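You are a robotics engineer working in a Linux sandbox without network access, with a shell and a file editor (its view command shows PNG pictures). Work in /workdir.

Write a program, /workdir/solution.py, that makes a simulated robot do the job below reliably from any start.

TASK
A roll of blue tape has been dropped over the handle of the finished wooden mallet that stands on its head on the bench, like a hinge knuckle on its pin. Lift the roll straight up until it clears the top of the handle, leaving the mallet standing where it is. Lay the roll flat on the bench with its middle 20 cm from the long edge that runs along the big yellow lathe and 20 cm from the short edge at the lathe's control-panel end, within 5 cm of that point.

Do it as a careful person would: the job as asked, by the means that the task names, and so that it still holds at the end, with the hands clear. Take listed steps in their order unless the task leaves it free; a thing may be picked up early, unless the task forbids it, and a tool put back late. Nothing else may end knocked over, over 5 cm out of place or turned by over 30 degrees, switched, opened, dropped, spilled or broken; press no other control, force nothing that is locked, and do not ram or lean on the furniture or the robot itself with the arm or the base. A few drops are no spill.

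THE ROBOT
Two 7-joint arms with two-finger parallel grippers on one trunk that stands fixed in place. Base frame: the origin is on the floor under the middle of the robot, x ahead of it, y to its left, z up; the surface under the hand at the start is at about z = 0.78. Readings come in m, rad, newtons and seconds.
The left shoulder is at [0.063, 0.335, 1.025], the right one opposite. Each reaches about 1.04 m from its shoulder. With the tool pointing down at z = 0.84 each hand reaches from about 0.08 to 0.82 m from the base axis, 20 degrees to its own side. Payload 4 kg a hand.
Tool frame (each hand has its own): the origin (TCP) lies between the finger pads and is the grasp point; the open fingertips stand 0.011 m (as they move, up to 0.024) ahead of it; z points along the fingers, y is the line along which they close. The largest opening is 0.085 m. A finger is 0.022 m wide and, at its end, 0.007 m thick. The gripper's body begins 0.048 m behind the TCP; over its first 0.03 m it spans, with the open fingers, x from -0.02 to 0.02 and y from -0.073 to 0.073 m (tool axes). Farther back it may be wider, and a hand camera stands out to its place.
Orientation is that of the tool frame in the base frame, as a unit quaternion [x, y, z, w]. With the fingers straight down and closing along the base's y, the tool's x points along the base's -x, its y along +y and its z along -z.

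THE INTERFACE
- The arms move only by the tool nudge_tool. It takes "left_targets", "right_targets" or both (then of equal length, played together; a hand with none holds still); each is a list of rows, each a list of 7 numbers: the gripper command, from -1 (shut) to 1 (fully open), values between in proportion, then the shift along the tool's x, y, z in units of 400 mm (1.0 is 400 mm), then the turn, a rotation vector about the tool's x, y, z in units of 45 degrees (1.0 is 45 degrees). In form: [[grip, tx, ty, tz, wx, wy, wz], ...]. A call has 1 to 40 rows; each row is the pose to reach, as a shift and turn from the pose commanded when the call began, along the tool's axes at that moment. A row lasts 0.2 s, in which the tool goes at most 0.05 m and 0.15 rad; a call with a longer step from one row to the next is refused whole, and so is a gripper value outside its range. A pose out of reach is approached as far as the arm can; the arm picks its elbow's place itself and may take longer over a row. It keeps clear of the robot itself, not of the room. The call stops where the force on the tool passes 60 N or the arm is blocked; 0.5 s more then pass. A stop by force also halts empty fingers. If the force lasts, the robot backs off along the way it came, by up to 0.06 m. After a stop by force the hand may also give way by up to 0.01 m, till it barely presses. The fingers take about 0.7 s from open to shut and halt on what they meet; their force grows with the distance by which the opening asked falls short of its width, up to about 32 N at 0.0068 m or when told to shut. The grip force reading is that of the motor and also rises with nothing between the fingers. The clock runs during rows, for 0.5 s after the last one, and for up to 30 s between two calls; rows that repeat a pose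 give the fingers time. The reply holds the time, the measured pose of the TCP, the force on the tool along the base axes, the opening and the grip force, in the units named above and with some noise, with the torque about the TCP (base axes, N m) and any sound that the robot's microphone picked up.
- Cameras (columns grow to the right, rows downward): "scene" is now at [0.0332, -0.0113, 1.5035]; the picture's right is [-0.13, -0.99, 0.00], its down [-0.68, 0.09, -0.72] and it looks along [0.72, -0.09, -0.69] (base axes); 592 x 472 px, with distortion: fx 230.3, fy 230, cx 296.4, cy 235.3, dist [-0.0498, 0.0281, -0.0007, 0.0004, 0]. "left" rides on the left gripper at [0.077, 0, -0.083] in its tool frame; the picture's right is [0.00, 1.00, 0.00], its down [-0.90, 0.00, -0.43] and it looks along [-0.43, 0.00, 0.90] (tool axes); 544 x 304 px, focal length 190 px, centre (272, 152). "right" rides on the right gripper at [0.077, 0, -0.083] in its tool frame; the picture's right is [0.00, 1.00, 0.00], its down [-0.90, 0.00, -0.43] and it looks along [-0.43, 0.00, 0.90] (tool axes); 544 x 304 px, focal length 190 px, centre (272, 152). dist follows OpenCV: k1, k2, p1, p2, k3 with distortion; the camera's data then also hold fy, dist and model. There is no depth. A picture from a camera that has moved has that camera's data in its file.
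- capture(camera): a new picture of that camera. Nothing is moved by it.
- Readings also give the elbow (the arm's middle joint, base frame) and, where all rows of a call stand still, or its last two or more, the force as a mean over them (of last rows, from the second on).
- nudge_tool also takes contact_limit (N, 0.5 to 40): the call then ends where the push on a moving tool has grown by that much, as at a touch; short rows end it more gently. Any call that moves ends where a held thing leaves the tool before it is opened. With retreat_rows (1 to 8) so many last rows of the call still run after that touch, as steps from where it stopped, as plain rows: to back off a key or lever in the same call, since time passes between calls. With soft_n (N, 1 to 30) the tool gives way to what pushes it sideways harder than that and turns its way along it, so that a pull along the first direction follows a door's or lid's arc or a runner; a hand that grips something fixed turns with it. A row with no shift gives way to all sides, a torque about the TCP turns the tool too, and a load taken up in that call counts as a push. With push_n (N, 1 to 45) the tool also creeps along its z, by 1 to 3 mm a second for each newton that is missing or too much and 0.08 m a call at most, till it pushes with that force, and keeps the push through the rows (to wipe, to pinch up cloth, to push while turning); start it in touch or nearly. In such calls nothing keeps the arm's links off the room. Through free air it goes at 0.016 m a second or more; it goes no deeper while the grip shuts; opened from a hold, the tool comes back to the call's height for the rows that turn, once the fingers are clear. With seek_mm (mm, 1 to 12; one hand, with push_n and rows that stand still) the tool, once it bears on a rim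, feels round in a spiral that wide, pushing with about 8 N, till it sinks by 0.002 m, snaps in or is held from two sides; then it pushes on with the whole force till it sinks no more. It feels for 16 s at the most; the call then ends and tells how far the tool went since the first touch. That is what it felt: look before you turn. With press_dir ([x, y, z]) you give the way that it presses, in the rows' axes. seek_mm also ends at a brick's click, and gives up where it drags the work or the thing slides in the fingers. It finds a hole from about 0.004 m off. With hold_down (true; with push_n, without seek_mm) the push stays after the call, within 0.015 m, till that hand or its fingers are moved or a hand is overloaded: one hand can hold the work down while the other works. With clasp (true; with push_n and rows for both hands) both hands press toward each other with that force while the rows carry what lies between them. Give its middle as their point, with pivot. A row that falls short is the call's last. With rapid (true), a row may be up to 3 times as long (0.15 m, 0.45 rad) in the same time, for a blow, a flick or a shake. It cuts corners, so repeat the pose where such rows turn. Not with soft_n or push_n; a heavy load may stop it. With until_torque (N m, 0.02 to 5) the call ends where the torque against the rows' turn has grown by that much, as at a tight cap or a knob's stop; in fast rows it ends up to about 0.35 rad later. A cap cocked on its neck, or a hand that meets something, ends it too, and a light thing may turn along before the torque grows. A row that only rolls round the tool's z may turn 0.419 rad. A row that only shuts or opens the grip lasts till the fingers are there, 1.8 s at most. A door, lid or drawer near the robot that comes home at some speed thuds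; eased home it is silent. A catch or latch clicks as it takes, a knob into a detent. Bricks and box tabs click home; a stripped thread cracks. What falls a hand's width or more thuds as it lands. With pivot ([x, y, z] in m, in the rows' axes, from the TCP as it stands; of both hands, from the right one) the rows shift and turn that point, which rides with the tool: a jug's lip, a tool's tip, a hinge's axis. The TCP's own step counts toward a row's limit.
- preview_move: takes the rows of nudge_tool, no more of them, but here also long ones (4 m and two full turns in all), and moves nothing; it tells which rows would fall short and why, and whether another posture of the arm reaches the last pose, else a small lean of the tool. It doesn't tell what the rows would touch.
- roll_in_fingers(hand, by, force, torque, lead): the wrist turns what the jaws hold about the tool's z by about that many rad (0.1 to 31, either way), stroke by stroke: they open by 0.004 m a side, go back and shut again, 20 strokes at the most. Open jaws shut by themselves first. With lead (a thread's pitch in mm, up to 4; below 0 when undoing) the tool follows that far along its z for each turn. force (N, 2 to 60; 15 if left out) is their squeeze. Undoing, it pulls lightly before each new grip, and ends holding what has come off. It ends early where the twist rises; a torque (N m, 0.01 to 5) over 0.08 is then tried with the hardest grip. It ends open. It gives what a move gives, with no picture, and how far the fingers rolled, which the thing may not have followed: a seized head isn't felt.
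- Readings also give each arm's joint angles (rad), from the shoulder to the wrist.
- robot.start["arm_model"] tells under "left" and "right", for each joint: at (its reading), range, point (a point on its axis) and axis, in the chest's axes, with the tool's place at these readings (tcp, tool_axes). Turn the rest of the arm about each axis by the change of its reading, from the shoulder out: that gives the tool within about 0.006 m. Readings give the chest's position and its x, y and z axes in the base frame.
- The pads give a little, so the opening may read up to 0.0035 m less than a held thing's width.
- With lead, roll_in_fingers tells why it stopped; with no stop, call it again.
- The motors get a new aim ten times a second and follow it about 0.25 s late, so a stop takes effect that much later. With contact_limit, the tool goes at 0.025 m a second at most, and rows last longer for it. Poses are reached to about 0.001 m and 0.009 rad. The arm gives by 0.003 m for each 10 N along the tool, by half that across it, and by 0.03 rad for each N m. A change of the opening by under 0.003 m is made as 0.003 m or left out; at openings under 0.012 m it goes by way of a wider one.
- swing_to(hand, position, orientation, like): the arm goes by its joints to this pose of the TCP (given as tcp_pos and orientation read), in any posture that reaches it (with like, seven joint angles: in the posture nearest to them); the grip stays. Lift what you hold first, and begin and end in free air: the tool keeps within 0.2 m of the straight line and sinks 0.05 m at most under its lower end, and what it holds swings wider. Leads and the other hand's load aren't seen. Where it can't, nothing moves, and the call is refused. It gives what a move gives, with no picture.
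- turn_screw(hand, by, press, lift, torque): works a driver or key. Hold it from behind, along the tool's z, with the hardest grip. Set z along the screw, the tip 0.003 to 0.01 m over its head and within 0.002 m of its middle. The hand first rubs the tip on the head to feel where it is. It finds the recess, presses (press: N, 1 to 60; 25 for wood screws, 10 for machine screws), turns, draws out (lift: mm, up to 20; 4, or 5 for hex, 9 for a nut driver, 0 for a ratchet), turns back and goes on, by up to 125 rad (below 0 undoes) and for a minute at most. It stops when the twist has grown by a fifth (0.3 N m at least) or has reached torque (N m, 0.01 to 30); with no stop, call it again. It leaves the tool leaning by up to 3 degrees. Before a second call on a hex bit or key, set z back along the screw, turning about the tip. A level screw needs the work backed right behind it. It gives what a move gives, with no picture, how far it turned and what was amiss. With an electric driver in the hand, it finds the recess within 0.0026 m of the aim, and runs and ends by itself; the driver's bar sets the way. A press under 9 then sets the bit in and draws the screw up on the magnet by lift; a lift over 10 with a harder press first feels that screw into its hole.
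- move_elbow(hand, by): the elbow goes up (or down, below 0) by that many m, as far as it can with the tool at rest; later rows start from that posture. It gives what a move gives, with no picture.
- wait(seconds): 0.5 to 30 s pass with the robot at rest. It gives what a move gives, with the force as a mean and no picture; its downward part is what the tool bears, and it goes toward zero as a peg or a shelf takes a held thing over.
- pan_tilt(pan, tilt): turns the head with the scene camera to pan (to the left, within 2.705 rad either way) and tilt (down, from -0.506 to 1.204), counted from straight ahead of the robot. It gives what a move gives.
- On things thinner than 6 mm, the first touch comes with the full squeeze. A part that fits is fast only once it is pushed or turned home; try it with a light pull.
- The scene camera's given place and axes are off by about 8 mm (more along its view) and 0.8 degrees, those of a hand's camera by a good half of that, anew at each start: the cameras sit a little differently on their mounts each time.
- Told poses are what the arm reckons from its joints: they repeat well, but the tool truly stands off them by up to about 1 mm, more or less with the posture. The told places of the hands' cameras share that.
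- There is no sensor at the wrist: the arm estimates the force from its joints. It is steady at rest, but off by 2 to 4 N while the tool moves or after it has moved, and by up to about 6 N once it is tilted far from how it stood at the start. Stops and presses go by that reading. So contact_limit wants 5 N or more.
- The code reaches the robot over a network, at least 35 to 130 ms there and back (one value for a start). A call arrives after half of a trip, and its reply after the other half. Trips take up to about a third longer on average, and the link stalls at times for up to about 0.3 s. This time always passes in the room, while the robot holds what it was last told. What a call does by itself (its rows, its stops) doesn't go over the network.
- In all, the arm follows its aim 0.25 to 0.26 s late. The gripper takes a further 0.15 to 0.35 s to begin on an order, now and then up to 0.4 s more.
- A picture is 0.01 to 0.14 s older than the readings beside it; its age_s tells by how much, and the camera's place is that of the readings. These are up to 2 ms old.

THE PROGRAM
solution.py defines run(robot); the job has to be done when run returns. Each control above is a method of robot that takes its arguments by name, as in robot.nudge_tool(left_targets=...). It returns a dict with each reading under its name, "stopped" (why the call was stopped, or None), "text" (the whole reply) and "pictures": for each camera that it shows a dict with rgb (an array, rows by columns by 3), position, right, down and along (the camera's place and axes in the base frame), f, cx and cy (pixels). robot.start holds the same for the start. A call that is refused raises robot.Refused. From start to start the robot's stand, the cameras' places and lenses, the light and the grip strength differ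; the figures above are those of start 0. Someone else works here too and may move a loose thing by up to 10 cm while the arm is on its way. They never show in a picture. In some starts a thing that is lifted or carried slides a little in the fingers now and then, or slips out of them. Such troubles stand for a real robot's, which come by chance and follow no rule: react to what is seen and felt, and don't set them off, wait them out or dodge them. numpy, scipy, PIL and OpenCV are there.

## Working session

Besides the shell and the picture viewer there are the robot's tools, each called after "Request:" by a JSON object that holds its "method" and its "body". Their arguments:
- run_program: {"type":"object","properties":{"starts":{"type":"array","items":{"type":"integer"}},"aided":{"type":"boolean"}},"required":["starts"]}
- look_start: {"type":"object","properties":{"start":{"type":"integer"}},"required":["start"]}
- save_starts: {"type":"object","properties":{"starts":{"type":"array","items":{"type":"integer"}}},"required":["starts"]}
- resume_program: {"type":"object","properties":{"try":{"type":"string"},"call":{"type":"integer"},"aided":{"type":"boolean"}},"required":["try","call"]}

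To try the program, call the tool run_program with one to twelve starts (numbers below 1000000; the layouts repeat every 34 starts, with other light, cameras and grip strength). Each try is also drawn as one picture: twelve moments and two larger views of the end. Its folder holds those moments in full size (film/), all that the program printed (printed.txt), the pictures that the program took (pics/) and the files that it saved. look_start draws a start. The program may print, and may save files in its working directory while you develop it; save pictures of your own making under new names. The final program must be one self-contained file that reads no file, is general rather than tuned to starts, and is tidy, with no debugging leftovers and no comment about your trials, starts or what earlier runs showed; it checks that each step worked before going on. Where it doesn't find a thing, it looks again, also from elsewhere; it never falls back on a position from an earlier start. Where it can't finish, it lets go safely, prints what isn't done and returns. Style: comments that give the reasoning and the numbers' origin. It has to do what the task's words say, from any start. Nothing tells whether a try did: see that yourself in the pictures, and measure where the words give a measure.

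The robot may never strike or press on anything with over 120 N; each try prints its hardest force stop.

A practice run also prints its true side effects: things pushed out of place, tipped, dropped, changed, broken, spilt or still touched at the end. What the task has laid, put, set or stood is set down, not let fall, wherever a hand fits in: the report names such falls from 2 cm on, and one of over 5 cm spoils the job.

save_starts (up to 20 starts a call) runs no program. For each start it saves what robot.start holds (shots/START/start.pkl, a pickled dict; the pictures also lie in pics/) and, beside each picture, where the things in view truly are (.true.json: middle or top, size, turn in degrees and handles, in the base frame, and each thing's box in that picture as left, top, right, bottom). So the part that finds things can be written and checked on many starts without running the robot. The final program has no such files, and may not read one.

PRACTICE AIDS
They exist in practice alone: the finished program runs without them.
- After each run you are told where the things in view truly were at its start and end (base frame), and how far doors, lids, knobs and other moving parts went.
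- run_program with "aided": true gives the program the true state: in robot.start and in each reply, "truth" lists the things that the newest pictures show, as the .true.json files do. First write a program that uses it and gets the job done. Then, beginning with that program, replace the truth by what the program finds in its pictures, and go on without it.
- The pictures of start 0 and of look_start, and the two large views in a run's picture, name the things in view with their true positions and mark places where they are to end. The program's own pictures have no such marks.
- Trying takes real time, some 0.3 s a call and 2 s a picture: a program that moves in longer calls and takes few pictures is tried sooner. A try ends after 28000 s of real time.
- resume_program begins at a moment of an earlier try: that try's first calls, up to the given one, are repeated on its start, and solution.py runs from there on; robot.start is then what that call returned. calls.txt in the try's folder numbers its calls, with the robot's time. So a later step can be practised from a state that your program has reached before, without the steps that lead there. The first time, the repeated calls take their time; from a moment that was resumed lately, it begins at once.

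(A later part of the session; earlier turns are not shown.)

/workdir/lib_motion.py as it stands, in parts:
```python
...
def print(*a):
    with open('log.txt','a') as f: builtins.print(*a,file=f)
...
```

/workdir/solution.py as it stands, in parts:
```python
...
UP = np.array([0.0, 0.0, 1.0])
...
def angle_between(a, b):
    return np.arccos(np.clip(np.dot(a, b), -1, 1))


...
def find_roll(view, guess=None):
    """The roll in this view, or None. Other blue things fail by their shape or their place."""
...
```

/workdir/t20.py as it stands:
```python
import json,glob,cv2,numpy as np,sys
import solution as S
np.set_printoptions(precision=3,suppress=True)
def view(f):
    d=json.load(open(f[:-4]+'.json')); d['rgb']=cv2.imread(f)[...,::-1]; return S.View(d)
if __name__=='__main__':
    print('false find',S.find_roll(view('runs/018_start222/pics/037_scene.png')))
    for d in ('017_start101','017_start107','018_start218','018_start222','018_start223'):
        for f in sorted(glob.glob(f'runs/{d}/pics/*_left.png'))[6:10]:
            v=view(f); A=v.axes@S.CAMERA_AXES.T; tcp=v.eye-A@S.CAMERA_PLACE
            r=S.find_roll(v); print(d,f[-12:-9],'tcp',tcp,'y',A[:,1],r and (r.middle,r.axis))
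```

View /workdir/runs/028_start409/film.png

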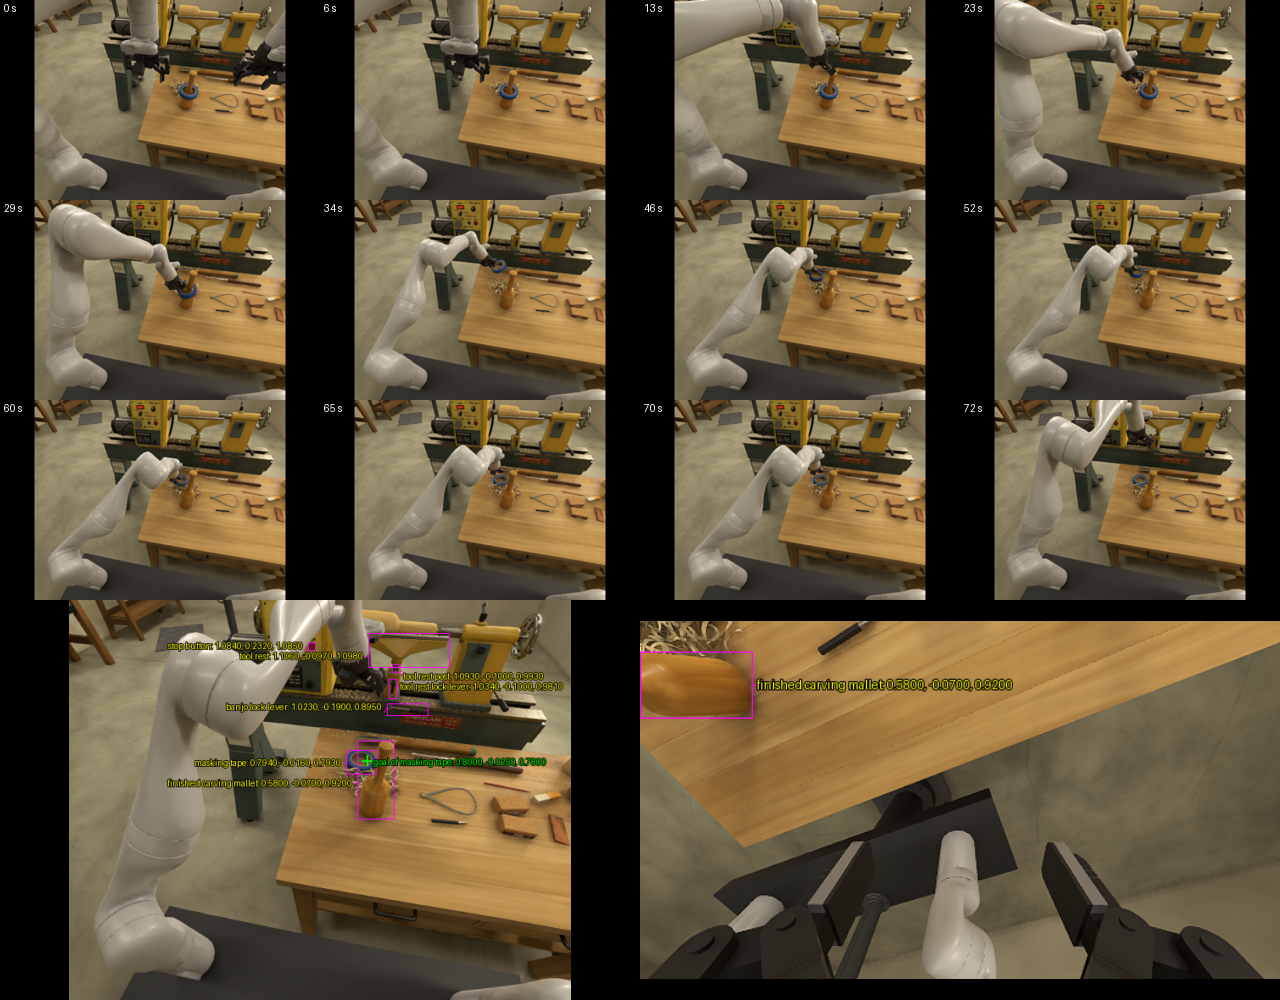

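```bash
cd /workdir && md5sum solution.py && python - <<'EOF'
import glob,numpy as np
from solution import *
np.set_printoptions(precision=3,suppress=True)
import t20
for d in ['runs/029_start526','runs/029_start520','runs/028_start404','runs/029_start523','runs/029_start527','runs/029_start530','runs/028_start409']:
    out=[]
    for f in sorted(glob.glob(d+'/pics/*left.png'))[7:12]:
        r=find_roll(t20.view(f))
        out.append(r and '%s%.0f'%(r.middle,np.degrees(angle_between(r.axis,UP))))
    print(d[9:],*out)
EOF
```

```text
68d3c7d088c4fa6234383138f67ac39e  solution.py
start526 [ 0.517 -0.081  0.903]26 [ 0.519 -0.073  0.906]26 [ 0.52  -0.073  0.906]26 [ 0.528 -0.064  1.121]23 [ 0.791 -0.026  0.836]0
start520 [ 0.526 -0.013  1.119]22 [0.799 0.073 0.833]7 [0.797 0.072 0.792]4 [0.797 0.073 0.788]1 [0.797 0.073 0.788]1
start404 [ 0.574 -0.022  1.122]13 [0.84  0.025 0.846]5 [0.839 0.025 0.802]4 [0.839 0.026 0.797]1 [0.839 0.026 0.798]1
start523 [ 0.573 -0.073  1.123]24 [ 0.839 -0.038  0.846]12 [ 0.839 -0.036  0.8  ]12 [ 0.835 -0.036  0.789]1 [ 0.835 -0.035  0.789]1
start527 [ 0.573 -0.061  1.132]23 [ 0.835 -0.024  0.856]12 [ 0.835 -0.023  0.808]11 [ 0.837 -0.021  0.798]1 [ 0.837 -0.021  0.798]1
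start530 [ 0.569 -0.066  1.119]25 [ 0.836 -0.029  0.844]17 [ 0.835 -0.029  0.797]16 [ 0.838 -0.026  0.784]2 [ 0.838 -0.026  0.784]2
start409 [ 0.57  -0.059  1.124]21 [0.837 0.029 0.849]8 [0.839 0.027 0.803]8 [0.838 0.03  0.795]1 [0.838 0.03  0.796]1
```

View /workdir/runs/029_start526/film.png

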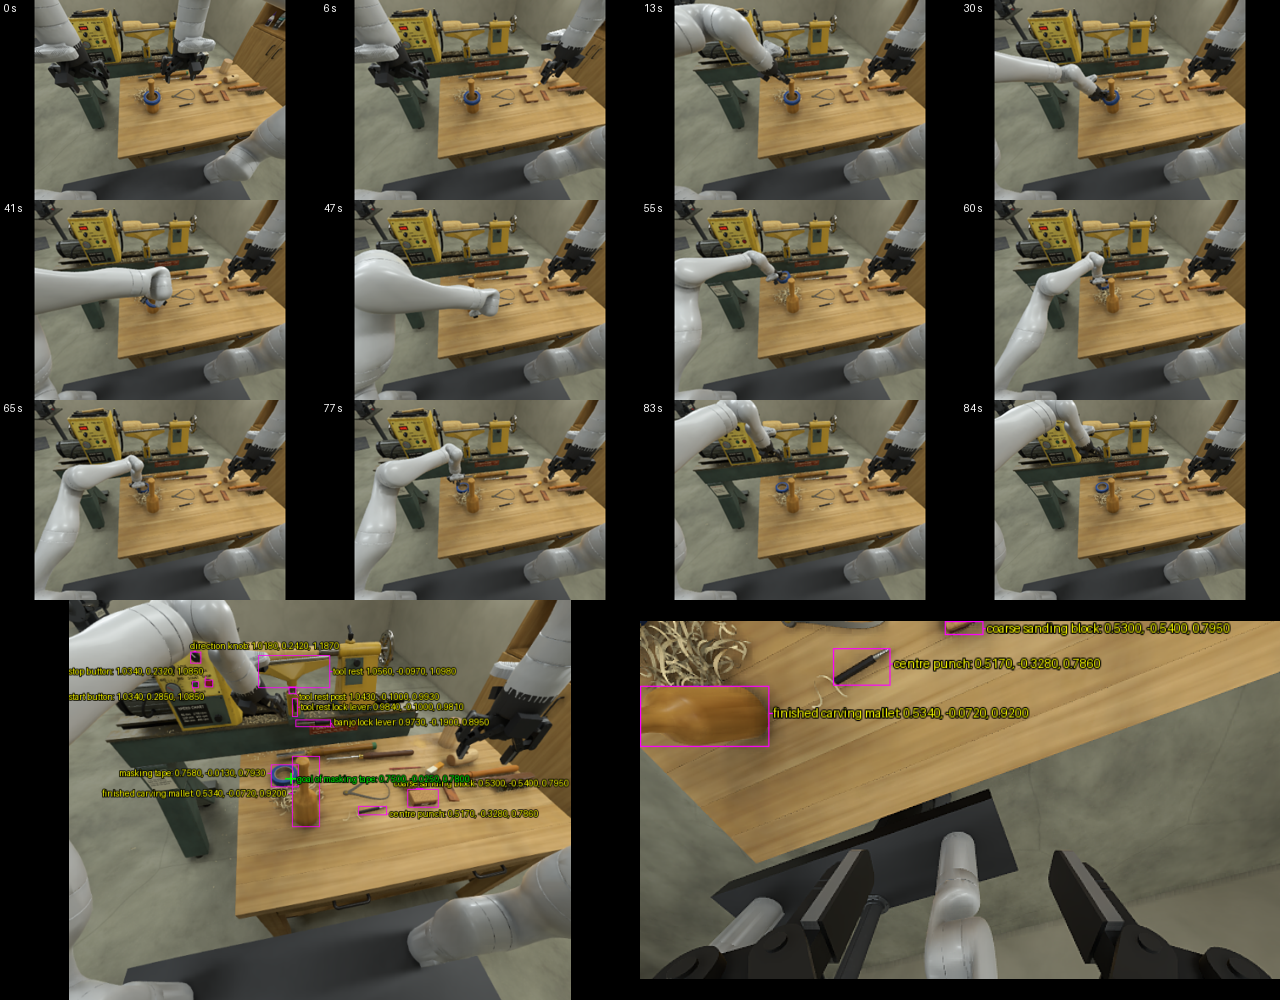

